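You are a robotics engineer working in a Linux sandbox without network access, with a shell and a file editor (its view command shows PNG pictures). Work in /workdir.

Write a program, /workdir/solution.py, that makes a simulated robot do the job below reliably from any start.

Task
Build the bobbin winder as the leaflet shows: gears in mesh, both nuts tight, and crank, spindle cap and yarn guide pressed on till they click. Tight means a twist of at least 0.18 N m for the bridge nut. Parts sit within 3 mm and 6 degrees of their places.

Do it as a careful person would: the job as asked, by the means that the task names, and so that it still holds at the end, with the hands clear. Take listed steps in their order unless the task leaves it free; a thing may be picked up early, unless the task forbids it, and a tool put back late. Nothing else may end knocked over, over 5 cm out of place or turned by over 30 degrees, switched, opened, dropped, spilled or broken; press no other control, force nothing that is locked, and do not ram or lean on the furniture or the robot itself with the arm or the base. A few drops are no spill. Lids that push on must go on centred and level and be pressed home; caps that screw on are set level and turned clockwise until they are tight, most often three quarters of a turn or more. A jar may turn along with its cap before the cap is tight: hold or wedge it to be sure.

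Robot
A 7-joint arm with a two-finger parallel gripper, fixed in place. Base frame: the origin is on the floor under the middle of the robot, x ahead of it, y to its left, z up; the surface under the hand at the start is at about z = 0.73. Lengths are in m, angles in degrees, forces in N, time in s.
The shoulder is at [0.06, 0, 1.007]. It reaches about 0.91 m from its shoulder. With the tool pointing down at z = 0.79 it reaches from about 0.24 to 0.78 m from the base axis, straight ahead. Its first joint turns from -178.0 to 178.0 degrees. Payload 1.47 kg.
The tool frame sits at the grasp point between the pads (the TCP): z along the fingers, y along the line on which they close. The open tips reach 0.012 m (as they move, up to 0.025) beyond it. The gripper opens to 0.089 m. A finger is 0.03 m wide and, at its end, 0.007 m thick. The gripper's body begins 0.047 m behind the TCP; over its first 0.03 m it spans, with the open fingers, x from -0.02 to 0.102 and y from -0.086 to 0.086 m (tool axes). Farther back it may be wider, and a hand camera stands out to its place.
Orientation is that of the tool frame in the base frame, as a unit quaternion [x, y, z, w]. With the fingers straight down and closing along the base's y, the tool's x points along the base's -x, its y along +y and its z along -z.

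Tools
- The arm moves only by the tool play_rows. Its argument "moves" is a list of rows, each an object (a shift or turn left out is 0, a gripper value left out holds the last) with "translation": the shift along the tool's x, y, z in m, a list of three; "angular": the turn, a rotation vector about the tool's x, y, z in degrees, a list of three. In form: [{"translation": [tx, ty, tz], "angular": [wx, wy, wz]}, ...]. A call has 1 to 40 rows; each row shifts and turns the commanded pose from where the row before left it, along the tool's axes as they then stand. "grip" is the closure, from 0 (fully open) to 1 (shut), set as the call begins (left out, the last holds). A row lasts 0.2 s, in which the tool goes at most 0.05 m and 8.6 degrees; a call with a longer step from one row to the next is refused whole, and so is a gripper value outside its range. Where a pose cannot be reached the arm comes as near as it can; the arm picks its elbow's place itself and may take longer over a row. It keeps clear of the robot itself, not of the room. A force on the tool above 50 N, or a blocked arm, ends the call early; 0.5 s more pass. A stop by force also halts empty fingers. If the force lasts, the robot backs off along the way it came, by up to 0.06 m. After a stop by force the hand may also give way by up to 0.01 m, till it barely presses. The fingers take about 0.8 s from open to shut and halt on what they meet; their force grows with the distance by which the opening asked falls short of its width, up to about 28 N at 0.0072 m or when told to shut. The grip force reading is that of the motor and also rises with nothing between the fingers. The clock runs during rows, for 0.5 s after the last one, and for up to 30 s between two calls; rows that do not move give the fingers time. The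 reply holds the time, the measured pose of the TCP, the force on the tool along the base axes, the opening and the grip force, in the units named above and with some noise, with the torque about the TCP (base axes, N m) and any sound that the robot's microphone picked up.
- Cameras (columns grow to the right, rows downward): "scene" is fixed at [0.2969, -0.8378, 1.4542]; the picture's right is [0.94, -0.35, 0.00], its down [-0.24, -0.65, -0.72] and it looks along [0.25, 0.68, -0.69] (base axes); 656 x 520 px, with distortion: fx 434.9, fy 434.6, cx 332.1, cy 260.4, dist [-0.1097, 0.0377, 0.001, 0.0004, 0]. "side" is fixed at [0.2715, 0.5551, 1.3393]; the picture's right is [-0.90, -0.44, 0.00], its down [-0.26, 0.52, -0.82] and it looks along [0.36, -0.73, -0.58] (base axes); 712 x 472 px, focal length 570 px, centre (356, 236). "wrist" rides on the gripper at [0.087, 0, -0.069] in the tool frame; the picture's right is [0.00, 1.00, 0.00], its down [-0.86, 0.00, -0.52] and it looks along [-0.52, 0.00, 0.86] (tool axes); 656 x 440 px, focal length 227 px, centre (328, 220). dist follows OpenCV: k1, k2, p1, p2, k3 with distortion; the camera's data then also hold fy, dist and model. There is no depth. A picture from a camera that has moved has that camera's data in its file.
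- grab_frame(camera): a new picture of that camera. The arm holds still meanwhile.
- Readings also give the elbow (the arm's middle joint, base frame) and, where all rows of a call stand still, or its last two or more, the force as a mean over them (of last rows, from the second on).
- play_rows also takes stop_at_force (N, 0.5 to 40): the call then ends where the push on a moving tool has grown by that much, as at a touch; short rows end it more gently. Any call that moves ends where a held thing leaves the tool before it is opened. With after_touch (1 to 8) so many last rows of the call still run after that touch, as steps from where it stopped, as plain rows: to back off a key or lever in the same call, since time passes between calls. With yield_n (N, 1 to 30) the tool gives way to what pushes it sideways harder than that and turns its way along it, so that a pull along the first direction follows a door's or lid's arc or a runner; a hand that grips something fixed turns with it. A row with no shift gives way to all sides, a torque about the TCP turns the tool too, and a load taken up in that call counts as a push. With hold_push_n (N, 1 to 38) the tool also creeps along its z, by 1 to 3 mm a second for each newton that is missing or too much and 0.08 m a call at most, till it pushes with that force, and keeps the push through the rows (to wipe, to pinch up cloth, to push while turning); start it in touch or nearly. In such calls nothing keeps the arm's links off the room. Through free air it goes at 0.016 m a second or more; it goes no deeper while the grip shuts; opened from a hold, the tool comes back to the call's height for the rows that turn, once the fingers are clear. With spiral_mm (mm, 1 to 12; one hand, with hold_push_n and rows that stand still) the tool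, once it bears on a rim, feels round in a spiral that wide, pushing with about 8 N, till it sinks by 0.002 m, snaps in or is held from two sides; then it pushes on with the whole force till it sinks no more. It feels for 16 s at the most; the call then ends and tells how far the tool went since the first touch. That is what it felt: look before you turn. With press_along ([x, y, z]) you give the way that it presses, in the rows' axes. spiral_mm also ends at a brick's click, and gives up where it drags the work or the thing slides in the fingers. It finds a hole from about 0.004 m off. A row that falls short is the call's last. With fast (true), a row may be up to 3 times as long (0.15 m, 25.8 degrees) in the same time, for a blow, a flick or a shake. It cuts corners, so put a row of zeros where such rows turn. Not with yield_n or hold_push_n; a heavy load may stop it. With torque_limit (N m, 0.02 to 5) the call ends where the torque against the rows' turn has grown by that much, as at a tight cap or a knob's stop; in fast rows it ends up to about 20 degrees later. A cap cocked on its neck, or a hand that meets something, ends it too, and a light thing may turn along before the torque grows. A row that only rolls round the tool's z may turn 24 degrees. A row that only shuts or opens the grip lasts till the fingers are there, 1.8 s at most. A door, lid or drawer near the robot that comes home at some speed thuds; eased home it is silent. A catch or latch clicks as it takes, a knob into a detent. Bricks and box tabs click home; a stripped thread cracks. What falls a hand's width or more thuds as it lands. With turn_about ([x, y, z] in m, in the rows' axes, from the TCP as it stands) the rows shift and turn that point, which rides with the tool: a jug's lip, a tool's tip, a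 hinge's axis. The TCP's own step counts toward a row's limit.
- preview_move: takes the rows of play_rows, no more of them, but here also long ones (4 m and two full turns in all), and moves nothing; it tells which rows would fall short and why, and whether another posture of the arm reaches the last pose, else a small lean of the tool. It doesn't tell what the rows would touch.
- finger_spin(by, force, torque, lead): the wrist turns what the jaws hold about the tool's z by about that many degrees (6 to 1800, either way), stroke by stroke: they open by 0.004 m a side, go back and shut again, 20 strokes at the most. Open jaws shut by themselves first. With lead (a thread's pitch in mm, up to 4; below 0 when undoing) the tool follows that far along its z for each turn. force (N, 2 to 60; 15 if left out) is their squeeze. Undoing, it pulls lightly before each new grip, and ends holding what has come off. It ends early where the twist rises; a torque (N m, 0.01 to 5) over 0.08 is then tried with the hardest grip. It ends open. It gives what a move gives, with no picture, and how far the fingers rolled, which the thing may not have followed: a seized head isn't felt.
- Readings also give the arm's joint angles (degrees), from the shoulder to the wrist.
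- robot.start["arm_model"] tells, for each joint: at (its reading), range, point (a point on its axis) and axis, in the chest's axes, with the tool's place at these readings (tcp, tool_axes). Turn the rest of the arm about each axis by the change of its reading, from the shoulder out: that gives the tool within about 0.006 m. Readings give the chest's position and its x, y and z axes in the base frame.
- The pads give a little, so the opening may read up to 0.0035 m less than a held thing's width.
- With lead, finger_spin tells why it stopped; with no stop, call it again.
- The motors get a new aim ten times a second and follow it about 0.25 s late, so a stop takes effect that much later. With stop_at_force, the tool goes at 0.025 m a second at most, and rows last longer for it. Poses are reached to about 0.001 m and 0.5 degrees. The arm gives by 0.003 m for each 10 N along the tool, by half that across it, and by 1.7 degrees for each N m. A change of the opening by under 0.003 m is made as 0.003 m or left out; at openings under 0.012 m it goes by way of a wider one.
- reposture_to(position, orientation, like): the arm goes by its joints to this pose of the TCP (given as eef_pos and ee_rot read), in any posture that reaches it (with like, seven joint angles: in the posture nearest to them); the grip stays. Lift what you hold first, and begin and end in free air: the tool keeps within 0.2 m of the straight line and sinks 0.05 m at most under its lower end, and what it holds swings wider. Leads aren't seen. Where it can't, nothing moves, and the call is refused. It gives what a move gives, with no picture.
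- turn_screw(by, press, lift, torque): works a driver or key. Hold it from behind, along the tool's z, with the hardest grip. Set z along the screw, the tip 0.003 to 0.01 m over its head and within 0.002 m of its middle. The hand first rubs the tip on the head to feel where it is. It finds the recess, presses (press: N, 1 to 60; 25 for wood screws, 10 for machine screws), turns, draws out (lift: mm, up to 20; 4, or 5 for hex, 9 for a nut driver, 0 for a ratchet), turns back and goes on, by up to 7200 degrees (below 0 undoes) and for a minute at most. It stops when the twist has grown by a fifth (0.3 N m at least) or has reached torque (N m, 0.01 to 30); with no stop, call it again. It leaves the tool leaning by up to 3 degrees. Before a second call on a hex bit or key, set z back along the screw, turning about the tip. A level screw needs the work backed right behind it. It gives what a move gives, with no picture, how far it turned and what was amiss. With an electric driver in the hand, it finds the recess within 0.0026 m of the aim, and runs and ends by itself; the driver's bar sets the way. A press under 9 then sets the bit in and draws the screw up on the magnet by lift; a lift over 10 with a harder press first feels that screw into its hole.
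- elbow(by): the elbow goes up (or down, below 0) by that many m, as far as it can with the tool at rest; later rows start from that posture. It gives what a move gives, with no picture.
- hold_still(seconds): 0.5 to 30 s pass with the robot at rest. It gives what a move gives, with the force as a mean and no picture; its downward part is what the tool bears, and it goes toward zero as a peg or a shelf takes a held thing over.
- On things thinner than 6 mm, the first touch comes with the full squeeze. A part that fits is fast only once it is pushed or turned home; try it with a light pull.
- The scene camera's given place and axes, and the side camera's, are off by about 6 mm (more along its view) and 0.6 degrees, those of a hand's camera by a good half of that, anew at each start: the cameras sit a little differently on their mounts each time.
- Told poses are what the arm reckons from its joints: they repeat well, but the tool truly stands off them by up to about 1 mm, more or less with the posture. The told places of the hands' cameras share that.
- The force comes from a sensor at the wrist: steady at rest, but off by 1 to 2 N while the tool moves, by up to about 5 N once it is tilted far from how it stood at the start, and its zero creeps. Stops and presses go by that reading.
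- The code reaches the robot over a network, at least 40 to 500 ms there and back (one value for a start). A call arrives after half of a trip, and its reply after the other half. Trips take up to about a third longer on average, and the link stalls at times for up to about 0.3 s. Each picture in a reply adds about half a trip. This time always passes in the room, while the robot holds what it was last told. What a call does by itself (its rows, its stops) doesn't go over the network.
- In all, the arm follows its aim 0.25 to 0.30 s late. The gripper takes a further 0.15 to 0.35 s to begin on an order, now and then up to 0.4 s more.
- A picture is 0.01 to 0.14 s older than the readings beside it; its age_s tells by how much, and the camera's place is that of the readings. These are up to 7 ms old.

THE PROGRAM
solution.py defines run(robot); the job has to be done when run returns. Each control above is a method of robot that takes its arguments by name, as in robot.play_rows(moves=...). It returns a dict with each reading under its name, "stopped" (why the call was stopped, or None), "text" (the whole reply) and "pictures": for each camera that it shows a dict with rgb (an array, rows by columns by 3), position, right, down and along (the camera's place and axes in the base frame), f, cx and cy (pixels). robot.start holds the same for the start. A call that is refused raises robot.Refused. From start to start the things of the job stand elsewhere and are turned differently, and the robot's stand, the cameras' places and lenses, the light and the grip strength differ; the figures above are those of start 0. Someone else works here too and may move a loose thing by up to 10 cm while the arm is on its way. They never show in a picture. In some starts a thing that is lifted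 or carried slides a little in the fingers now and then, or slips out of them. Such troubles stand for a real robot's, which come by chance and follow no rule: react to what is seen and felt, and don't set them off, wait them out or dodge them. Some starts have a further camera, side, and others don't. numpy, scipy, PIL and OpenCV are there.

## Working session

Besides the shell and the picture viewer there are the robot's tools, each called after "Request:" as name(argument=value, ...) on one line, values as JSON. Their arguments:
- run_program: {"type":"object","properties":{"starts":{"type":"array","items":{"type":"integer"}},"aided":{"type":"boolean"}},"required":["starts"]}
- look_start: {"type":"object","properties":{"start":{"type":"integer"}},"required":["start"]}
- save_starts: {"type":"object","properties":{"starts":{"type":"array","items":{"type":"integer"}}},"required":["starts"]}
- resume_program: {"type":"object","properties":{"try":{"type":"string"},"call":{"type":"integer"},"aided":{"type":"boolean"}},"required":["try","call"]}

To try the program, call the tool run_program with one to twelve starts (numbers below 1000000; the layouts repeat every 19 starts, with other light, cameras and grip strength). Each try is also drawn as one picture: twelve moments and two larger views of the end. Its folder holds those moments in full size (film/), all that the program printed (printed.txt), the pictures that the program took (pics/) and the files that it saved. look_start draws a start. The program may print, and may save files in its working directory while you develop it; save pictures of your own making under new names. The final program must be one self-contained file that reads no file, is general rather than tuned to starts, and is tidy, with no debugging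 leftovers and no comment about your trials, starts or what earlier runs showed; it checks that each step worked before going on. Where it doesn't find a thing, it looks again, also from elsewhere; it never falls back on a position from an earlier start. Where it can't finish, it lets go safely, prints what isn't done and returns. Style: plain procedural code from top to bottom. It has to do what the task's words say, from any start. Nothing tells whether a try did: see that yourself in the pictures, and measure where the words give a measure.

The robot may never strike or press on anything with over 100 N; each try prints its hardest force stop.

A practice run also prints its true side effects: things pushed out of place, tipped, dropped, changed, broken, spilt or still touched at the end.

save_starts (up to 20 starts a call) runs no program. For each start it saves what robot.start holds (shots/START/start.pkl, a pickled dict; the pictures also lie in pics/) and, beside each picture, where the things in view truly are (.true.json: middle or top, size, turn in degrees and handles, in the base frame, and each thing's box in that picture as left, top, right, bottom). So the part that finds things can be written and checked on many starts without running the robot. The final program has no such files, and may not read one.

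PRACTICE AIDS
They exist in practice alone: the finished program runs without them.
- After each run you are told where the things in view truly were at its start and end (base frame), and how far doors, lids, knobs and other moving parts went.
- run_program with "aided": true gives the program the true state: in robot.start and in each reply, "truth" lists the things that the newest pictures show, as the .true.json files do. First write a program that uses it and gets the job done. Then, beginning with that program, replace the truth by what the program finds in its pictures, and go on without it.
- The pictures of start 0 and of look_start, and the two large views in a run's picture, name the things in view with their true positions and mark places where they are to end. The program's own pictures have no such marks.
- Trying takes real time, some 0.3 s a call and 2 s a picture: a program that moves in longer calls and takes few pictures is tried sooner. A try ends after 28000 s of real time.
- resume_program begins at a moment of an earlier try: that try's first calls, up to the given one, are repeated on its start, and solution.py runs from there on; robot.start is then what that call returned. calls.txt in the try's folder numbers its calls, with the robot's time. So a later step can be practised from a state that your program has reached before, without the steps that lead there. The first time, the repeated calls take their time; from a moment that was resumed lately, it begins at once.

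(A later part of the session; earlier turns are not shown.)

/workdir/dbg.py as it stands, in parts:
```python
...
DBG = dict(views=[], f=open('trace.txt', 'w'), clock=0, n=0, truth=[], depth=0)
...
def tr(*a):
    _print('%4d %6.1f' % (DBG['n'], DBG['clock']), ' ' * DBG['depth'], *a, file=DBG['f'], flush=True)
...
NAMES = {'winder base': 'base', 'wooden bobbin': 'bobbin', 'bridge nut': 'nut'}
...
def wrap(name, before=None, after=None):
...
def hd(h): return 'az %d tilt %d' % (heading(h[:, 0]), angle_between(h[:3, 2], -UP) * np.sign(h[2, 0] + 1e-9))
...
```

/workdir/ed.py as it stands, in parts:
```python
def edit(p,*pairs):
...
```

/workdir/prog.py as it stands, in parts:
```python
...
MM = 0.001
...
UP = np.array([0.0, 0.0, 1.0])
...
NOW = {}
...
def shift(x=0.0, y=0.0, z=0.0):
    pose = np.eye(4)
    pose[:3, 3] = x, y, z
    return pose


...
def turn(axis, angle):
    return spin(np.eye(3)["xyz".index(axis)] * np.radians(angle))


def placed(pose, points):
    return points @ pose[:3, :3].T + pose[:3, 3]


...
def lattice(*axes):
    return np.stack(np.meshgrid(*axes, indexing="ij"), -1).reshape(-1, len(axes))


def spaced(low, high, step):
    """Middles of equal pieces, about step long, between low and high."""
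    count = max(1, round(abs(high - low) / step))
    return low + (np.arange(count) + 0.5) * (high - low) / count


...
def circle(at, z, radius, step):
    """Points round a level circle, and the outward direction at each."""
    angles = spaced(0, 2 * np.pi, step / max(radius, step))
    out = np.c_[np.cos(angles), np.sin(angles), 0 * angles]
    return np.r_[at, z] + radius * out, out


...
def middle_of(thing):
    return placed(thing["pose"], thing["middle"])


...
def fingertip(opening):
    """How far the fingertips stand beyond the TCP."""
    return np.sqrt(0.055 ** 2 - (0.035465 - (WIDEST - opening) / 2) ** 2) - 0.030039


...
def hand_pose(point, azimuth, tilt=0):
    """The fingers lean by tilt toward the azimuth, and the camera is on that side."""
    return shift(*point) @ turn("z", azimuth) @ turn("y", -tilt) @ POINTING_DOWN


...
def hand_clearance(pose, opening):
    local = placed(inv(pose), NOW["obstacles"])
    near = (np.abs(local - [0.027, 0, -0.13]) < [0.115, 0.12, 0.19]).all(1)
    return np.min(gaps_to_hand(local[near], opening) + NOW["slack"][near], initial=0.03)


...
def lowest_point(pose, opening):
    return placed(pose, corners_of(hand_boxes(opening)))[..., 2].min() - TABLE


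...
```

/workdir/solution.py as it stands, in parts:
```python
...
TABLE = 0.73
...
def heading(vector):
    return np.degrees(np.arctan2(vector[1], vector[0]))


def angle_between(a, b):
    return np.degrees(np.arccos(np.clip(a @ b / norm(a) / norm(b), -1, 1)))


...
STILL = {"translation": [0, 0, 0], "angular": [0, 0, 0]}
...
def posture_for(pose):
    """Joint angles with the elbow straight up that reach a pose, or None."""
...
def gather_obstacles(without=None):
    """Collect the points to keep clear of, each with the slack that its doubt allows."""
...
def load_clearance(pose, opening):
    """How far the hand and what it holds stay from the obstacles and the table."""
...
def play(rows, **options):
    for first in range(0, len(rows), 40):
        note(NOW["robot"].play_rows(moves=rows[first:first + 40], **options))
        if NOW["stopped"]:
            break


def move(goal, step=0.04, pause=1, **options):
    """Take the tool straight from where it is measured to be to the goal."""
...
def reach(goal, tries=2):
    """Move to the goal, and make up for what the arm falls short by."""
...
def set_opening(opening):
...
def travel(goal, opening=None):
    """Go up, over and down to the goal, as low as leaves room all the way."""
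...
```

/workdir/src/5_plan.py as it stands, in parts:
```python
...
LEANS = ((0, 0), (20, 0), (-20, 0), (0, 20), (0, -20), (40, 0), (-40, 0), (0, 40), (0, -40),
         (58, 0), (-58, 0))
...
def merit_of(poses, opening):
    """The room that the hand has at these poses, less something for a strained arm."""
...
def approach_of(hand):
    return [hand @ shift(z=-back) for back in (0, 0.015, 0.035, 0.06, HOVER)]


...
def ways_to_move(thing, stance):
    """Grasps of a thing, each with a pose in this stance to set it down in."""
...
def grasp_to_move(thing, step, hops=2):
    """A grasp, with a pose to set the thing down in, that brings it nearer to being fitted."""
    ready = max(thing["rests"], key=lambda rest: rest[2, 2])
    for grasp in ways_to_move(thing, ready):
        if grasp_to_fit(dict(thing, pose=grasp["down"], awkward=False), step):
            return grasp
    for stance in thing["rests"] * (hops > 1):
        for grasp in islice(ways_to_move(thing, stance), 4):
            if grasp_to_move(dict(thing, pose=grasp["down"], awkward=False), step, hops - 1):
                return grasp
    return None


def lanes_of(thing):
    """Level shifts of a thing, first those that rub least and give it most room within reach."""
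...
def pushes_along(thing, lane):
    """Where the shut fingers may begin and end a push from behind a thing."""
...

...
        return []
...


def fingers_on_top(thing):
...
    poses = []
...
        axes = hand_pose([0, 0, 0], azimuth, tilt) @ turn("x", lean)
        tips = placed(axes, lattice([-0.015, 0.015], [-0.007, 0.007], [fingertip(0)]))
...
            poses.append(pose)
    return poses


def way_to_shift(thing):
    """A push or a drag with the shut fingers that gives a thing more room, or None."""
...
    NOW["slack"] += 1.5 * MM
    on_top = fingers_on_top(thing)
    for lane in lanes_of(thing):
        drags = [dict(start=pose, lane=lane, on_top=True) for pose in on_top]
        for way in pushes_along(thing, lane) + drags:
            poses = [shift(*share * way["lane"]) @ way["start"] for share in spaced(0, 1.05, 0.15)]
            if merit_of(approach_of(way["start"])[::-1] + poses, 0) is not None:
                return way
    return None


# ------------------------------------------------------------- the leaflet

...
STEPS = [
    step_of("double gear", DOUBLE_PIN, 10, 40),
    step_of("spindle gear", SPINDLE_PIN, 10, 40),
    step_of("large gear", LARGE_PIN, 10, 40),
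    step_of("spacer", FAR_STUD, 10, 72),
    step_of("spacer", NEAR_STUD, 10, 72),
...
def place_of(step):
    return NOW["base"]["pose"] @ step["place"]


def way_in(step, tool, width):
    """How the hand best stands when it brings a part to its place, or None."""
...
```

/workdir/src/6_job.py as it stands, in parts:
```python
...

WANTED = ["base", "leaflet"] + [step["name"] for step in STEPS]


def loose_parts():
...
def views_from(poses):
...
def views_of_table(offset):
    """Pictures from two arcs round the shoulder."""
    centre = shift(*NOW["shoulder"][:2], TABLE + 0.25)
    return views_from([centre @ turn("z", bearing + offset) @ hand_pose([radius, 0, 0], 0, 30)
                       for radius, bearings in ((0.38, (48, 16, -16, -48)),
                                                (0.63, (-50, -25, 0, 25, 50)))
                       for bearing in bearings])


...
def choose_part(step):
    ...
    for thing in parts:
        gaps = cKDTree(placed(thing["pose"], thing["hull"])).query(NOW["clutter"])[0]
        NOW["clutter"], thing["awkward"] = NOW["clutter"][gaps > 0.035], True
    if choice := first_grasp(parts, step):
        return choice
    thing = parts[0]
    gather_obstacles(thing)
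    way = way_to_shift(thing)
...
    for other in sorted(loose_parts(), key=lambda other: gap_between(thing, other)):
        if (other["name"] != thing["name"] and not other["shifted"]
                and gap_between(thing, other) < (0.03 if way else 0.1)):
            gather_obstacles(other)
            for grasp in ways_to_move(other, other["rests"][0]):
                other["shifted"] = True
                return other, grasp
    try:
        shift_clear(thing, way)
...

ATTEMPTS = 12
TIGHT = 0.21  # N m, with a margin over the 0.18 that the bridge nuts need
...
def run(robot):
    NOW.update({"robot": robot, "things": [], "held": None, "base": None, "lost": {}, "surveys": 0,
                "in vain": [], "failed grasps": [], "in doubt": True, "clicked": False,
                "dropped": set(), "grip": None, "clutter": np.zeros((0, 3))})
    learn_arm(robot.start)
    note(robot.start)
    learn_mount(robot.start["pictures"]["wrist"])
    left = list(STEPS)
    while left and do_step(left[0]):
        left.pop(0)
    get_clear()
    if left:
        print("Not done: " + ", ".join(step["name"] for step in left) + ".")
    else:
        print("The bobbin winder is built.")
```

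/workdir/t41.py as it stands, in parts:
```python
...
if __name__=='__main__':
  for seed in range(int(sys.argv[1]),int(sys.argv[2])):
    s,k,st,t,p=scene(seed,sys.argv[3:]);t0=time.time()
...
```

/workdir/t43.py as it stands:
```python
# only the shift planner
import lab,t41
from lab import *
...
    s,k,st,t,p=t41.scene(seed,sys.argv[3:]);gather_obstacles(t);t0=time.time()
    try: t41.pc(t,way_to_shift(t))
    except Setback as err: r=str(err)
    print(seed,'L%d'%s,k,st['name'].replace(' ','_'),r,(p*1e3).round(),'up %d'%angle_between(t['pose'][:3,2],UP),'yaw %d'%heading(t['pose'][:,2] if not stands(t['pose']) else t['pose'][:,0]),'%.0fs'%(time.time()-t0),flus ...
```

```bash
cd /workdir && python - <<'E'
from ed import edit
edit('src/5_plan.py', ('def fingers_on_top(thing):', '# ------------------------------------------------------------- the leaflet'), '''def spots_on_top(thing):
    """Places on a low thing where a fingertip can bear on it, from its middle outward."""
    skin = placed(thing["pose"], thing["skin"])
    level = skin[thing["normals"] @ thing["pose"][2, :3] > 0.8]
    if np.ptp(skin[:, 2]) > 0.042 or not len(level):
        return []
    aims = [middle_of(thing)] + [middle_of(thing) + placed(turn("z", angle), [1, 0, 0] * UP.sum())
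                                 * 0.55 * thing["size"] for angle in range(0, 360, 45)]
    spots = []
    for aim in aims:
        spot = level[np.argmin(norm((level - aim)[:, :2], axis=1) - level[:, 2] / 2)]
        if all(norm(spot - other) > 5 * MM for other in spots):
            spots.append(spot)
    return spots


def fingers_on_top(thing):
    """Poses of the shut hand just over a thing, from which it can be dragged by friction."""
    poses = []
    for spot, (tilt, lean), azimuth in product(spots_on_top(thing), LEANS, range(0, 360, 15)):
        axes = hand_pose([0, 0, 0], azimuth, tilt) @ turn("x", lean)
        tips = placed(axes, lattice([-0.015, 0.015], [-0.007, 0.007], [fingertip(0)]))
        lowest = tips[tips[:, 2] < tips[:, 2].min() + 0.1 * MM].mean(0)
        pose = shift(*spot + 2 * MM * UP - lowest) @ axes
        if lowest_point(pose, 0) > 2 * MM and all(hand_clearance(near, 0) > 2.5 * MM
                                                  for near in approach_of(pose)):
            poses.append(pose)
    return poses


def way_to_shift(thing):
    """A push or a drag with the shut fingers that gives a thing more room, or None."""
    # The fingers go by feel, so they may use up some of the margin.
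    NOW["slack"] += 1.5 * MM
    on_top = fingers_on_top(thing)
    for lane in lanes_of(thing):
        drags = [dict(start=pose, lane=lane, on_top=True) for pose in on_top]
        for way in pushes_along(thing, lane) + drags:
            poses = [shift(*share * way["lane"]) @ way["start"] for share in spaced(0, 1.05, 0.15)]
            if merit_of(approach_of(way["start"])[::-1] + poses, 0) is not None:
                return way
    return None


''')
edit('src/5_plan.py', '''    aims = [middle_of(thing)] + [middle_of(thing) + placed(turn("z", angle), [1, 0, 0] * UP.sum())
                                 * 0.55 * thing["size"] for angle in range(0, 360, 45)]
    spots = []
    for aim in aims:
''', '''    middle, radius, spots = middle_of(thing), 0.55 * thing["size"], []
    for aim in [middle, *circle(middle[:2], 0, radius, 0.8 * radius)[0]]:
''')
edit('src/6_job.py', "    # Where no push or drag is to be had, a slanting hand may need room for some way round the part.\n", "    # Where it can't be shifted, a slanting hand may need room for some way round the part.\n")
E
sed -i 's/for seed in range(int(sys.argv\[1\]),int(sys.argv\[2\])):/for seed in (map(int,sys.argv[1].split(",")) if "," in sys.argv[1] else range(int(sys.argv[1]),int(sys.argv[2]))):/' t43.py
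(timeout 500 python t43.py 0,1,3,4,6,9,15,20,26,28,35,37,38 > v/c0.txt 2>&1 &  timeout 500 python t43.py 68,69,70,71,75,79,86,88,91,92,95,99 > v/c1.txt 2>&1; wait); cat v/c0.txt v/c1.txt
```

```text
0 L12 11 spindle_cap drag way -14 az 90 lean 19 rub 0.00 [ 29. -80.] up 90 yaw -44 26s
1 L17 9 drive_collar drag way 169 az -90 lean 39 rub 0.00 [ -22. -104.] up 0 yaw -10 19s
3 L7 3 spacer drag way 74 az 0 lean 0 rub 0.00 [ 16. 132.] up 90 yaw 74 21s
4 L2 14 tension_weight drag way 0 az 90 lean 0 rub 0.00 [ 27. -95.] up 90 yaw 165 22s
6 L17 9 drive_collar drag way 170 az 0 lean 0 rub 0.00 [-45. -90.] up 90 yaw -54 37s
9 L17 13 yarn_guide drag way -1 az 0 lean 39 rub 0.00 [ 28. -56.] up 89 yaw -106 33s
15 L5 11 spindle_cap drag way 18 az 14 lean 39 rub 0.00 [   7. -108.] up 180 yaw 78 21s
20 L12 7 nut drag way 176 az -105 lean 39 rub 0.00 [-23. -61.] up 180 yaw -153 11s
26 L12 9 drive_collar drag way -176 az 0 lean 57 rub 0.00 [-30. -74.] up 90 yaw -161 20s
28 L1 13 yarn_guide drag way -151 az 119 lean 19 rub 0.00 [ -47. -138.] up 89 yaw 118 18s
35 L8 7 nut drag way -91 az 0 lean 0 rub 0.00 [ -40. -153.] up 90 yaw 163 12s
37 L10 11 spindle_cap drag way 179 az -105 lean 39 rub 0.00 [-31. -67.] up 180 yaw 74 14s
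38 L11 9 drive_collar NONE [-16. -67.] up 90 yaw -79 20s
68 L14 9 drive_collar drag way 179 az 105 lean 0 rub 0.00 [ -32. -103.] up 90 yaw -90 23s
69 L8 10 bobbin drag way -4 az 90 lean 19 rub 0.00 [ 33. -66.] up 90 yaw 85 31s
70 L1 8 crank drag way 149 az 75 lean 19 rub 0.00 [-21. 149.] up 90 yaw -60 22s
71 L4 6 nut drag way -179 az 0 lean 0 rub 0.00 [-46.  94.] up 90 yaw 135 28s
75 L1 6 nut drag way 86 az 90 lean 0 rub 0.00 [ 25. 131.] up 0 yaw -18 12s
79 L9 14 tension_weight drag way -95 az 75 lean 57 rub 0.01 [  -2. -119.] up 90 yaw -140 28s
86 L4 10 bobbin drag way -112 az 0 lean 57 rub 0.02 [  3. -64.] up 90 yaw -7 28s
88 L14 6 nut NONE [-17. 135.] up 90 yaw -7 14s
91 L2 7 nut drag way 0 az 90 lean 19 rub 0.00 [ 32. -63.] up 90 yaw -59 17s
92 L17 10 bobbin drag way 16 az 0 lean 19 rub 0.01 [   7. -101.] up 90 yaw -148 26s
95 L17 9 drive_collar drag way -4 az -14 lean 19 rub 0.00 [  -2. -103.] up 90 yaw -79 15s
99 L4 9 drive_collar drag way -4 az 0 lean 0 rub 0.00 [ 47. -51.] up 90 yaw 85 36s
```

```bash
cd /workdir && python - <<'E'
from ed import edit
edit('src/5_plan.py', '''    for stance in thing["rests"] * (hops > 1):
        for grasp in islice(ways_to_move(thing, stance), 4):
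''', '''    hops += thing["awkward"]
    for stance in thing["rests"] * (hops > 1):
        for grasp in islice(ways_to_move(thing, stance), 4):
''')
edit('src/6_job.py', '''    centre = shift(*NOW["shoulder"][:2], TABLE + 0.25)
    return views_from(''', '''    centre = shift(*NOW["shoulder"][:2], SURVEY_HEIGHT)
    return views_from(''',
'WANTED = ["base", "leaflet"] + [step["name"] for step in STEPS]\n', 'WANTED = ["base", "leaflet"] + [step["name"] for step in STEPS]\nSURVEY_HEIGHT = TABLE + 0.25\n',
'''    left = list(STEPS)
''', '''    reach(shift(z=max(0, SURVEY_HEIGHT - NOW["hand"][2, 3])) @ NOW["hand"])
    left = list(STEPS)
''', 'ATTEMPTS = 12', 'ATTEMPTS = 15')
E
cat > exp_plate.py <<'E'

import random
DROP = dict(done=set())
ATTEMPTS = 9
def rel(p): return (placed(inv(NOW['base']['pose']), np.array(p)) * 1e3).round()
_thread_on = thread_on
def thread_on(step):
    rnd = DROP.setdefault('rnd', random.Random(int(NOW['wood'].sum() * 1e5)))
    k = [s is step for s in STEPS].index(True)
    armed = id(step) not in DROP['done'] and k > 5 and rnd.random() < (0.25 if k in (8, 10) else 0.7)
    DROP['done'].add(id(step))
    if armed:
        t = NOW['held']; gather_obstacles(); NOW['slack'] += 1.5 * MM
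        way = way_in(step, inv(t['in hand']), t['width'])
        for _ in range(200):
            p = placed(NOW['base']['pose'], np.array([rnd.uniform(-.04, .04), rnd.uniform(-.14, .14), 0]))
            off = (p - place_of(step)[:3, 3]) * [1, 1, 0]
            if norm(off) < .02 or norm(off) > .1: continue
            goal = next((g for z in np.arange(-.09, .1, .01) for g in [shift(*off + z * UP) @ way['hand']]
                         if load_clearance(g, t['width'] + .012) > .008 and posture_for(g) is not None
                         and all(load_clearance(shift(z=r) @ g, t['width'] + .012) > .006 for r in np.arange(.01, .16, .01))), None)
            if goal is not None and placed(goal @ t['in hand'], t['hull'])[:, 2].min() < TABLE + .095: break
        else: goal = None
        if goal is not None:
            travel(goal); NOW['held'] = None
            tr('DROP', t['name'], rel(middle_of(t)))
            set_opening(t['width'] + 0.012); move(NOW['hand'] @ shift(z=-.04)); set_opening(0); NOW['held'] = t; play([STILL])
    _thread_on(step)
def tighten(nut): nut['pose'] = shift(z=nut['step']['loose']) @ nut['pose']
def point_crank(c): pass
_find = find_part
def find_part(name, views):
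    lost = name in NOW['lost']
    r = _find(name, views)
    if lost:
        T = {tuple(t['centre']): t for v in DBG['views'][-4:] for t in v['truth'] if NAMES.get(t['name'], t['name']) == name}
        tr('FOUND', name, r and ('%.2f' % r['rating'], r['awkward'], rel(middle_of(r)), round(angle_between(r['pose'][:3, 2], UP))), 'TRUE', [(rel(c), t['tilt']) for c, t in T.items()])
    return r
wrap('shift_clear', lambda t, w: w and (t['name'], 'drag' if w['on_top'] else 'push', 'way %d' % heading(w['lane']), hd(w['start'])))
E
./build.sh && python lint.py | grep -v shadows; ./build.sh dbg exp_plate.py
```

```text
2066 solution.py
unused top ['run']
snap_to_edges unused {'mark'}
long []
2186 solution.py
```

Request:
run_program(starts=[114,118,120,122,125,126,159,160], aided=true)

```text
start 114: the program ran to its end; ended at 2097 s after 1185 calls; force stops 0; side effects: none; picture: runs/043_start114/film.png
truly, at the start (base frame, m): spindle gear middle [0.881, 0.115, 0.8], turned -85.0 degrees; double gear middle [0.657, 0.035, 0.748], turned 17.0 degrees; large gear middle [0.547, 0.18, 0.77], turned -1.0 degrees; spacer middle [0.743, -0.128, 0.749], turned 8.0 degrees; spacer middle [0.452, -0.125, 0.749], turned -8.0 degrees; bridge middle [0.677, -0.188, 0.735], turned 85.0 degrees; drive collar middle [0.614, -0.414, 0.736], turned -91.0 degrees; wooden bobbin middle [0.548, -0.513, 0.763], turned 70.0 degrees; tension disc middle [0.43, -0.558, 0.734], turned 52.0 degrees; tension weight middle [0.496, -0.396, 0.739], turned 40.0 degrees; bridge nut middle [0.424, -0.194, 0.736], turned 1.0 degrees; bridge nut middle [0.368, -0.32, 0.736], turned -118.0 degrees; crank middle [0.382, -0.426, 0.741], turned 22.0 degrees; spindle cap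 middle [0.56, -0.459, 0.739], turned -166.0 degrees; yarn guide middle [0.639, -0.496, 0.738], turned 14.0 degrees; winder base middle [0.563, -0.19, 0.766], turned -90.0 degrees
truly, at the end (base frame, m): spindle gear middle [0.562, -0.23, 0.81], turned -171.0 degrees; double gear middle [0.562, -0.177, 0.758], turned 2.0 degrees; large gear middle [0.561, -0.118, 0.778], turned -30.0 degrees; spacer middle [0.563, -0.272, 0.759], turned 129.0 degrees; spacer middle [0.56, -0.054, 0.759], turned -83.0 degrees; bridge middle [0.562, -0.163, 0.783], turned -89.0 degrees; drive collar middle [0.562, -0.231, 0.798], turned -130.0 degrees; wooden bobbin middle [0.562, -0.23, 0.837], turned 83.0 degrees; tension disc middle [0.534, -0.32, 0.775], turned 96.0 degrees; tension weight middle [0.496, -0.396, 0.739], turned 40.0 degrees; bridge nut middle [0.56, -0.055, 0.8], turned 30.0 degrees; bridge nut middle [0.562, -0.272, 0.8], turned -147.0 degrees; crank middle [0.561, -0.138, 0.826], turned -89.0 degrees; spindle cap middle [0.562, -0.23, 0.88], turned -81.0 degrees; yarn guide middle [0.56, -0.302, 0.767], turned -82.0 degrees; winder base middle [0.561, -0.19, 0.766], turned -90.0 degrees
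[302] Beginning again: the spacer needed a second look.
[455] Beginning again: the nut needed a second look.
[650] Beginning again: the drive collar slipped out of the fingers.
[761] Beginning again: the drive collar had to be shifted clear.
[912] One view is left out: the arm refused a move (it found no way there; nothing moved).
[1080] Beginning again: the spindle cap slipped out of the fingers.
[1338] Beginning again: the tension disc slipped out of the fingers.
[1466] Beginning again: the yarn guide slipped out of the fingers.
[1554] Beginning again: something is no longer where it was.
[1613] Beginning again: the yarn guide can't be reached.
[1687] Beginning again: the yarn guide can't be reached.
[1765] Beginning again: the yarn guide can't be reached.
[1841] Beginning again: the yarn guide can't be reached.
[1917] Beginning again: the yarn guide can't be reached.
[1996] Beginning again: the yarn guide can't be reached.
[2070] Beginning again: the yarn guide can't be reached.
[2097] Not done: yarn guide, tension weight.

start 118: the program ran to its end; ended at 1946 s after 1052 calls; force stops 0; side effects: none; picture: runs/043_start118/film.png
truly, at the start (base frame, m): spindle gear middle [0.515, 0.126, 0.8], turned 55.0 degrees; double gear middle [0.663, 0.055, 0.748], turned 24.0 degrees; large gear middle [0.338, 0.094, 0.768], turned 24.0 degrees; spacer middle [0.772, 0.056, 0.749], turned -17.0 degrees; spacer middle [0.683, 0.247, 0.749], turned -13.0 degrees; bridge middle [0.732, -0.139, 0.735], turned -97.0 degrees; drive collar middle [0.419, -0.548, 0.736], turned -107.0 degrees; wooden bobbin middle [0.635, -0.577, 0.763], turned -110.0 degrees; tension disc middle [0.773, -0.438, 0.734], turned 133.0 degrees; tension weight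 middle [0.35, -0.522, 0.739], turned 52.0 degrees; bridge nut middle [0.414, -0.125, 0.736], turned -134.0 degrees; bridge nut middle [0.589, -0.679, 0.736], turned 161.0 degrees; crank middle [0.531, -0.417, 0.741], turned 22.0 degrees; spindle cap middle [0.317, -0.339, 0.739], turned 150.0 degrees; yarn guide middle [0.71, -0.326, 0.738], turned 50.0 degrees; winder base middle [0.563, -0.19, 0.766], turned -90.0 degrees
truly, at the end (base frame, m): spindle gear middle [0.563, -0.23, 0.81], turned 8.0 degrees; double gear middle [0.563, -0.177, 0.758], turned 1.0 degrees; large gear middle [0.563, -0.118, 0.778], turned 0.0 degrees; spacer middle [0.563, -0.055, 0.759], turned -108.0 degrees; spacer middle [0.562, -0.272, 0.759], turned 32.0 degrees; bridge middle [0.563, -0.163, 0.783], turned -90.0 degrees; drive collar middle [0.563, -0.231, 0.798], turned -139.0 degrees; wooden bobbin middle [0.564, -0.23, 0.837], turned -21.0 degrees; tension disc middle [0.535, -0.32, 0.774], turned -6.0 degrees; tension weight middle [0.535, -0.32, 0.788], turned 82.0 degrees; bridge nut middle [0.563, -0.055, 0.8], turned -116.0 degrees; bridge nut middle [0.563, -0.272, 0.8], turned 130.0 degrees; crank middle [0.564, -0.138, 0.826], turned -90.0 degrees; spindle cap middle [0.563, -0.23, 0.88], turned -159.0 degrees; yarn guide middle [0.591, -0.32, 0.775], turned -107.0 degrees; winder base middle [0.563, -0.19, 0.766], turned -90.0 degrees
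[185] Beginning again: the large gear slipped out of the fingers.
[261] Beginning again: something is no longer where it was.
[786] Beginning again: the drive collar slipped out of the fingers.
[1205] Beginning again: the spindle cap slipped out of the fingers.
[1374] Beginning again: the tension disc slipped out of the fingers.
[1476] Beginning again: the tension disc doesn't go home.
[1667] Beginning again: the yarn guide slipped out of the fingers.
[1945] The bobbin winder is built.

start 120: the program ran to its end; ended at 1329 s after 895 calls; force stops 0; side effects: bw collar on the floor; picture: runs/043_start120/film.png
truly, at the start (base frame, m): spindle gear middle [0.473, 0.347, 0.8], turned -23.0 degrees; double gear middle [0.707, 0.549, 0.748], turned -97.0 degrees; large gear middle [0.424, 0.154, 0.768], turned -79.0 degrees; spacer middle [0.563, 0.455, 0.749], turned -145.0 degrees; spacer middle [0.632, 0.401, 0.749], turned -156.0 degrees; bridge middle [0.69, 0.091, 0.735], turned -72.0 degrees; drive collar middle [0.629, -0.343, 0.736], turned -95.0 degrees; wooden bobbin middle [0.561, -0.135, 0.763], turned 37.0 degrees; tension disc middle [0.549, -0.276, 0.734], turned -83.0 degrees; tension weight middle [0.625, -0.141, 0.739], turned -59.0 degrees; bridge nut middle [0.699, -0.357, 0.736], turned 75.0 degrees; bridge nut middle [0.394, -0.167, 0.736], turned -174.0 degrees; crank middle [0.466, -0.136, 0.741], turned 89.0 degrees; spindle cap middle [0.662, -0.28, 0.739], turned -135.0 degrees; yarn guide middle [0.742, -0.117, 0.738], turned -19.0 degrees
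truly, at the end (base frame, m): spindle gear middle [0.563, 0.069, 0.81], turned -45.0 degrees; double gear middle [0.563, 0.122, 0.758], turned -120.0 degrees; large gear middle [0.563, 0.182, 0.778], turned -79.0 degrees; spacer middle [0.563, 0.028, 0.759], turned -131.0 degrees; spacer middle [0.563, 0.246, 0.759], turned -96.0 degrees; bridge middle [0.562, 0.137, 0.783], turned -90.0 degrees; drive collar middle [0.344, 0.413, 0.006], turned 108.0 degrees; wooden bobbin middle [0.561, -0.135, 0.763], turned 37.0 degrees; tension disc middle [0.549, -0.276, 0.734], turned -83.0 degrees; tension weight middle [0.625, -0.141, 0.739], turned -59.0 degrees; bridge nut middle [0.563, 0.028, 0.8], turned -64.0 degrees; bridge nut middle [0.563, 0.245, 0.8], turned -98.0 degrees; crank middle [0.563, 0.162, 0.826], turned -90.0 degrees; spindle cap middle [0.662, -0.28, 0.739], turned -135.0 degrees; yarn guide middle [0.742, -0.117, 0.738], turned -19.0 degrees; forked post middle [0.493, 0.72, 0.775], turned -90.0 degrees
truly, parts that move: light switch rocker turns from -7 (shut) to 7 (open) degrees: 7 at the start, 7 to 7 on the way, 7 at the end
[338] Beginning again: the nut slipped out of the fingers.
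[486] Beginning again: the nut slipped out of the fingers.
[722] Beginning again: the crank slipped out of the fingers.
[770] One view is left out: the arm refused a move (it found no way there; nothing moved).
[905] Beginning again: the drive collar slipped out of the fingers.
[999] Beginning again: the drive collar had to be shifted clear.
[1078] Beginning again: the drive collar isn't in sight.
[1115] Beginning again: the drive collar isn't in sight.
[1158] Beginning again: the drive collar isn't in sight.
[1199] Beginning again: the drive collar isn't in sight.
[1241] Beginning again: the drive collar isn't in sight.
[1278] Beginning again: the drive collar isn't in sight.
[1318] Beginning again: the drive collar isn't in sight.
[1329] Not done: drive collar, bobbin, spindle cap, tension disc, yarn guide, tension weight.

start 122: the program ran to its end; ended at 1765 s after 1109 calls; force stops 0; side effects: none; picture: runs/043_start122/film.png
truly, at the start (base frame, m): spindle gear middle [0.474, 0.406, 0.8], turned 82.0 degrees; double gear middle [0.362, 0.128, 0.748], turned -32.0 degrees; large gear middle [0.593, 0.293, 0.768], turned -85.0 degrees; spacer middle [0.701, 0.271, 0.749], turned -157.0 degrees; spacer middle [0.676, 0.432, 0.749], turned -76.0 degrees; bridge middle [0.7, 0.045, 0.735], turned -98.0 degrees; drive collar middle [0.463, -0.359, 0.736], turned 3.0 degrees; wooden bobbin middle [0.405, 0.01, 0.763], turned 5.0 degrees; tension disc middle [0.751, -0.342, 0.734], turned -97.0 degrees; tension weight middle [0.382, -0.439, 0.739], turned 13.0 degrees; bridge nut middle [0.713, -0.242, 0.736], turned 107.0 degrees; bridge nut middle [0.337, -0.381, 0.736], turned -68.0 degrees; crank middle [0.683, -0.442,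 0.741], turned 34.0 degrees; spindle cap middle [0.615, -0.464, 0.739], turned -49.0 degrees; yarn guide middle [0.591, -0.315, 0.738], turned -101.0 degrees
truly, at the end (base frame, m): spindle gear middle [0.561, -0.031, 0.81], turned 24.0 degrees; double gear middle [0.561, 0.022, 0.758], turned -41.0 degrees; large gear middle [0.562, 0.082, 0.778], turned -107.0 degrees; spacer middle [0.563, 0.145, 0.759], turned -97.0 degrees; spacer middle [0.561, -0.073, 0.759], turned 93.0 degrees; bridge middle [0.562, 0.037, 0.783], turned -91.0 degrees; drive collar middle [0.561, -0.03, 0.798], turned -30.0 degrees; wooden bobbin middle [0.561, -0.031, 0.837], turned -101.0 degrees; tension disc middle [0.532, -0.12, 0.774], turned -98.0 degrees; tension weight middle [0.532, -0.12, 0.788], turned 98.0 degrees; bridge nut middle [0.56, -0.072, 0.8], turned -81.0 degrees; bridge nut middle [0.562, 0.145, 0.8], turned 49.0 degrees; crank middle [0.562, 0.062, 0.826], turned -90.0 degrees; spindle cap middle [0.561, -0.031, 0.88], turned -8.0 degrees; yarn guide middle [0.588, -0.12, 0.775], turned 41.0 degrees; winder base middle [0.561, 0.01, 0.766], turned -90.0 degrees
truly, parts that move: light switch rocker turns from -7 (shut) to 7 (open) degrees: 7 at the start, 7 to 7 on the way, 7 at the end
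[90] Beginning again: the double gear slipped out of the fingers.
[330] Beginning again: the spacer slipped out of the fingers.
[517] Beginning again: the nut slipped out of the fingers.
[670] Beginning again: the nut slipped out of the fingers.
[805] Beginning again: the nut needed a second look.
[949] Beginning again: the drive collar slipped out of the fingers.
[1112] Beginning again: the bobbin slipped out of the fingers.
[1465] Beginning again: the tension disc needed a second look.
[1562] Beginning again: the yarn guide needed a second look.
[1614] Beginning again: the tension weight slipped out of the fingers.
[1685] Beginning again: the tension weight rests otherwise than it seemed.
[1765] The bobbin winder is built.

start 125: the program ran to its end; ended at 2552 s after 1601 calls; force stops 0; side effects: none; picture: runs/043_start125/film.png
truly, at the start (base frame, m): spindle gear middle [0.568, 0.455, 0.8], turned -154.0 degrees; double gear middle [0.387, 0.224, 0.748], turned -62.0 degrees; large gear middle [0.761, 0.424, 0.768], turned 87.0 degrees; spacer middle [0.631, 0.402, 0.749], turned 120.0 degrees; spacer middle [0.669, 0.492, 0.749], turned 85.0 degrees; bridge middle [0.668, 0.141, 0.735], turned -96.0 degrees; drive collar middle [0.675, -0.034, 0.736], turned -130.0 degrees; wooden bobbin middle [0.532, -0.101, 0.763], turned -59.0 degrees; tension disc middle [0.671, -0.301, 0.734], turned -25.0 degrees; tension weight middle [0.527, -0.404, 0.739], turned 154.0 degrees; bridge nut middle [0.421, -0.085, 0.736], turned 108.0 degrees; bridge nut middle [0.483, -0.169, 0.736], turned -9.0 degrees; crank middle [0.428, 0.096, 0.741], turned 74.0 degrees; spindle cap middle [0.828, -0.217, 0.739], turned -104.0 degrees;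 yarn guide middle [0.685, -0.196, 0.738], turned -155.0 degrees
truly, at the end (base frame, m): spindle gear middle [0.562, 0.069, 0.81], turned -157.0 degrees; double gear middle [0.563, 0.122, 0.758], turned -101.0 degrees; large gear middle [0.563, 0.182, 0.778], turned 23.0 degrees; spacer middle [0.563, 0.246, 0.759], turned -177.0 degrees; spacer middle [0.561, 0.028, 0.759], turned 52.0 degrees; bridge middle [0.563, 0.137, 0.783], turned -90.0 degrees; drive collar middle [0.562, 0.07, 0.798], turned 176.0 degrees; wooden bobbin middle [0.562, 0.069, 0.837], turned -30.0 degrees; tension disc middle [0.534, -0.02, 0.775], turned -74.0 degrees; tension weight middle [0.534, -0.019, 0.788], turned -111.0 degrees; bridge nut middle [0.562, 0.028, 0.8], turned -97.0 degrees; bridge nut middle [0.563, 0.245, 0.8], turned 94.0 degrees; crank middle [0.562, 0.162, 0.826], turned -91.0 degrees; spindle cap middle [0.562, 0.069, 0.88], turned -59.0 degrees; yarn guide middle [0.59, -0.02, 0.775], turned 64.0 degrees; winder base middle [0.562, 0.11, 0.766], turned -90.0 degrees
truly, parts that move: light switch rocker turns from -7 (shut) to 7 (open) degrees: 7 at the start, 7 to 7 on the way, 7 at the end
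[92] Beginning again: something is no longer where it was.
[476] Beginning again: the nut slipped out of the fingers.
[681] Beginning again: the nut slipped out of the fingers.
[760] Beginning again: the nut slipped out of the fingers.
[863] Beginning again: the nut had to be shifted clear.
[954] Beginning again: the nut rests otherwise than it seemed.
[1037] One view is left out: the arm refused a move (it found no way there; nothing moved).
[1053] Beginning again: the nut rests otherwise than it seemed.
[1177] Beginning again: the nut needed a second look.
[1295] Beginning again: the crank needed a second look.
[1345] Beginning again: the drive collar slipped out of the fingers.
[1590] Beginning again: the tension disc slipped out of the fingers.
[1709] Beginning again: the yarn guide slipped out of the fingers.
[1865] One view is left out: the arm refused a move (it found no way there; nothing moved).
[1955] Beginning again: the tension weight slipped out of the fingers.
[2055] Beginning again: the tension weight had to be shifted clear.
[2307] Beginning again: the tension weight slipped out of the fingers.
[2383] Beginning again: the tension weight slipped out of the fingers.
[2551] The bobbin winder is built.

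start 126: the simulator could not run this start; take another

start 159: the program ran to its end; ended at 2379 s after 1389 calls; force stops 0; side effects: none; picture: runs/043_start159/film.png
truly, at the start (base frame, m): spindle gear middle [0.787, 0.47, 0.8], turned 137.0 degrees; double gear middle [0.64, 0.337, 0.748], turned 9.0 degrees; large gear middle [0.431, 0.323, 0.768], turned -98.0 degrees; spacer middle [0.561, 0.401, 0.749], turned -4.0 degrees; spacer middle [0.705, 0.24, 0.749], turned -167.0 degrees; bridge middle [0.673, 0.046, 0.735], turned -87.0 degrees; drive collar middle [0.636, -0.178, 0.736], turned 50.0 degrees; wooden bobbin middle [0.645, -0.3, 0.763], turned -23.0 degrees; tension disc middle [0.413, -0.174, 0.734], turned -2.0 degrees; tension weight middle [0.718, -0.41, 0.739], turned 152.0 degrees; bridge nut middle [0.724, -0.115, 0.736], turned -68.0 degrees; bridge nut middle [0.523, -0.316, 0.736], turned 23.0 degrees; crank middle [0.539, -0.147, 0.741], turned -30.0 degrees; spindle cap middle [0.416, -0.027, 0.739], turned 96.0 degrees; yarn guide middle [0.592, -0.235, 0.738], turned -73.0 degrees; winder base middle [0.563, 0.06, 0.766], turned -90.0 degrees
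truly, at the end (base frame, m): spindle gear middle [0.558, 0.019, 0.81], turned 98.0 degrees; double gear middle [0.56, 0.072, 0.758], turned -1.0 degrees; large gear middle [0.561, 0.131, 0.778], turned -130.0 degrees; spacer middle [0.558, -0.022, 0.759], turned 9.0 degrees; spacer middle [0.563, 0.195, 0.759], turned -94.0 degrees; bridge middle [0.56, 0.086, 0.783], turned -91.0 degrees; drive collar middle [0.558, 0.019, 0.798], turned 63.0 degrees; wooden bobbin middle [0.558, 0.019, 0.837], turned 5.0 degrees; tension disc middle [0.528, -0.07, 0.774], turned -6.0 degrees; tension weight middle [0.527, -0.07, 0.788], turned -146.0 degrees; bridge nut middle [0.563, 0.194, 0.8], turned -135.0 degrees; bridge nut middle [0.557, -0.023, 0.8], turned -39.0 degrees; crank middle [0.56, 0.111, 0.826], turned -92.0 degrees; spindle cap middle [0.558, 0.019, 0.88], turned 61.0 degrees; yarn guide middle [0.584, -0.071, 0.775], turned -127.0 degrees; winder base middle [0.559, 0.059, 0.766], turned -91.0 degrees
truly, parts that move: light switch rocker turns from -7 (shut) to 7 (open) degrees: 7 at the start, 7 to 7 on the way, 7 at the end
[365] Beginning again: the nut slipped out of the fingers.
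[598] Beginning again: the nut slipped out of the fingers.
[789] Beginning again: the fingers didn't get hold of the nut.
[916] Beginning again: the nut needed a second look.
[1059] Beginning again: the drive collar slipped out of the fingers.
[1161] Beginning again: the drive collar had to be shifted clear.
[1257] Beginning again: the fingers met something beside the drive collar.
[1352] Beginning again: the drive collar stands a little elsewhere.
[1404] Beginning again: the drive collar had to be shifted clear.
[1576] Beginning again: the spindle cap slipped out of the fingers.
[1679] Beginning again: something is no longer where it was.
[1823] Beginning again: the tension disc slipped out of the fingers.
[1942] Beginning again: the yarn guide slipped out of the fingers.
[2056] Beginning again: the yarn guide needed a second look.
[2137] Beginning again: the tension weight slipped out of the fingers.
[2371] Beginning again: the tension weight needed a second look.
[2378] The bobbin winder is built.

start 160: the program ran to its end; ended at 1794 s after 1084 calls; force stops 1, the hardest at 51 N; side effects: none; picture: runs/043_start160/film.png
truly, at the start (base frame, m): spindle gear middle [0.474, 0.406, 0.8], turned 82.0 degrees; double gear middle [0.362, 0.128, 0.748], turned -32.0 degrees; large gear middle [0.593, 0.293, 0.768], turned -85.0 degrees; spacer middle [0.701, 0.271, 0.749], turned -157.0 degrees; spacer middle [0.676, 0.432, 0.749], turned -76.0 degrees; bridge middle [0.7, 0.045, 0.735], turned -98.0 degrees; drive collar middle [0.463, -0.359, 0.736], turned 3.0 degrees; wooden bobbin middle [0.405, 0.01, 0.763], turned 5.0 degrees; tension disc middle [0.751, -0.342, 0.734], turned -97.0 degrees; tension weight middle [0.382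, -0.439, 0.739], turned 13.0 degrees; bridge nut middle [0.713, -0.242, 0.736], turned 107.0 degrees; bridge nut middle [0.337, -0.381, 0.736], turned -68.0 degrees; crank middle [0.683, -0.442, 0.741], turned 34.0 degrees; spindle cap middle [0.615, -0.464, 0.739], turned -49.0 degrees; yarn guide middle [0.591, -0.315, 0.738], turned -101.0 degrees
truly, at the end (base frame, m): spindle gear middle [0.563, -0.031, 0.81], turned 6.0 degrees; double gear middle [0.563, 0.022, 0.758], turned -46.0 degrees; large gear middle [0.563, 0.082, 0.778], turned -95.0 degrees; spacer middle [0.562, 0.145, 0.759], turned -98.0 degrees; spacer middle [0.564, -0.072, 0.759], turned -48.0 degrees; bridge middle [0.563, 0.037, 0.783], turned -90.0 degrees; drive collar middle [0.563, -0.031, 0.798], turned 16.0 degrees; wooden bobbin middle [0.563, -0.031, 0.837], turned 9.0 degrees; tension disc middle [0.751, -0.342, 0.734], turned -97.0 degrees; tension weight middle [0.382, -0.439, 0.739], turned 13.0 degrees; bridge nut middle [0.563, 0.145, 0.8], turned 170.0 degrees; bridge nut middle [0.563, -0.072, 0.8], turned 108.0 degrees; crank middle [0.563, 0.062, 0.826], turned -90.0 degrees; spindle cap middle [0.562, -0.092, 0.75], turned -85.0 degrees; yarn guide middle [0.591, -0.315, 0.738], turned -101.0 degrees; winder base middle [0.563, 0.01, 0.766], turned -90.0 degrees
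[367] Beginning again: the nut slipped out of the fingers.
[581] Beginning again: the nut slipped out of the fingers.
[815] Beginning again: the drive collar slipped out of the fingers.
[1012] Beginning again: the spindle cap slipped out of the fingers.
[1115] Beginning again: the spindle cap had to be shifted clear.
[1206] Beginning again: the spindle cap doesn't come free.
[1294] Beginning again: the spindle cap doesn't come free.
[1394] Beginning again: the spindle cap had to be shifted clear.
[1494] Beginning again: the spindle cap had to be shifted clear.
[1587] Beginning again: the spindle cap had to be shifted clear.
[1687] Beginning again: the spindle cap had to be shifted clear.
[1786] Beginning again: the spindle cap had to be shifted clear.
[1794] Not done: spindle cap, tension disc, yarn guide, tension weight.
```

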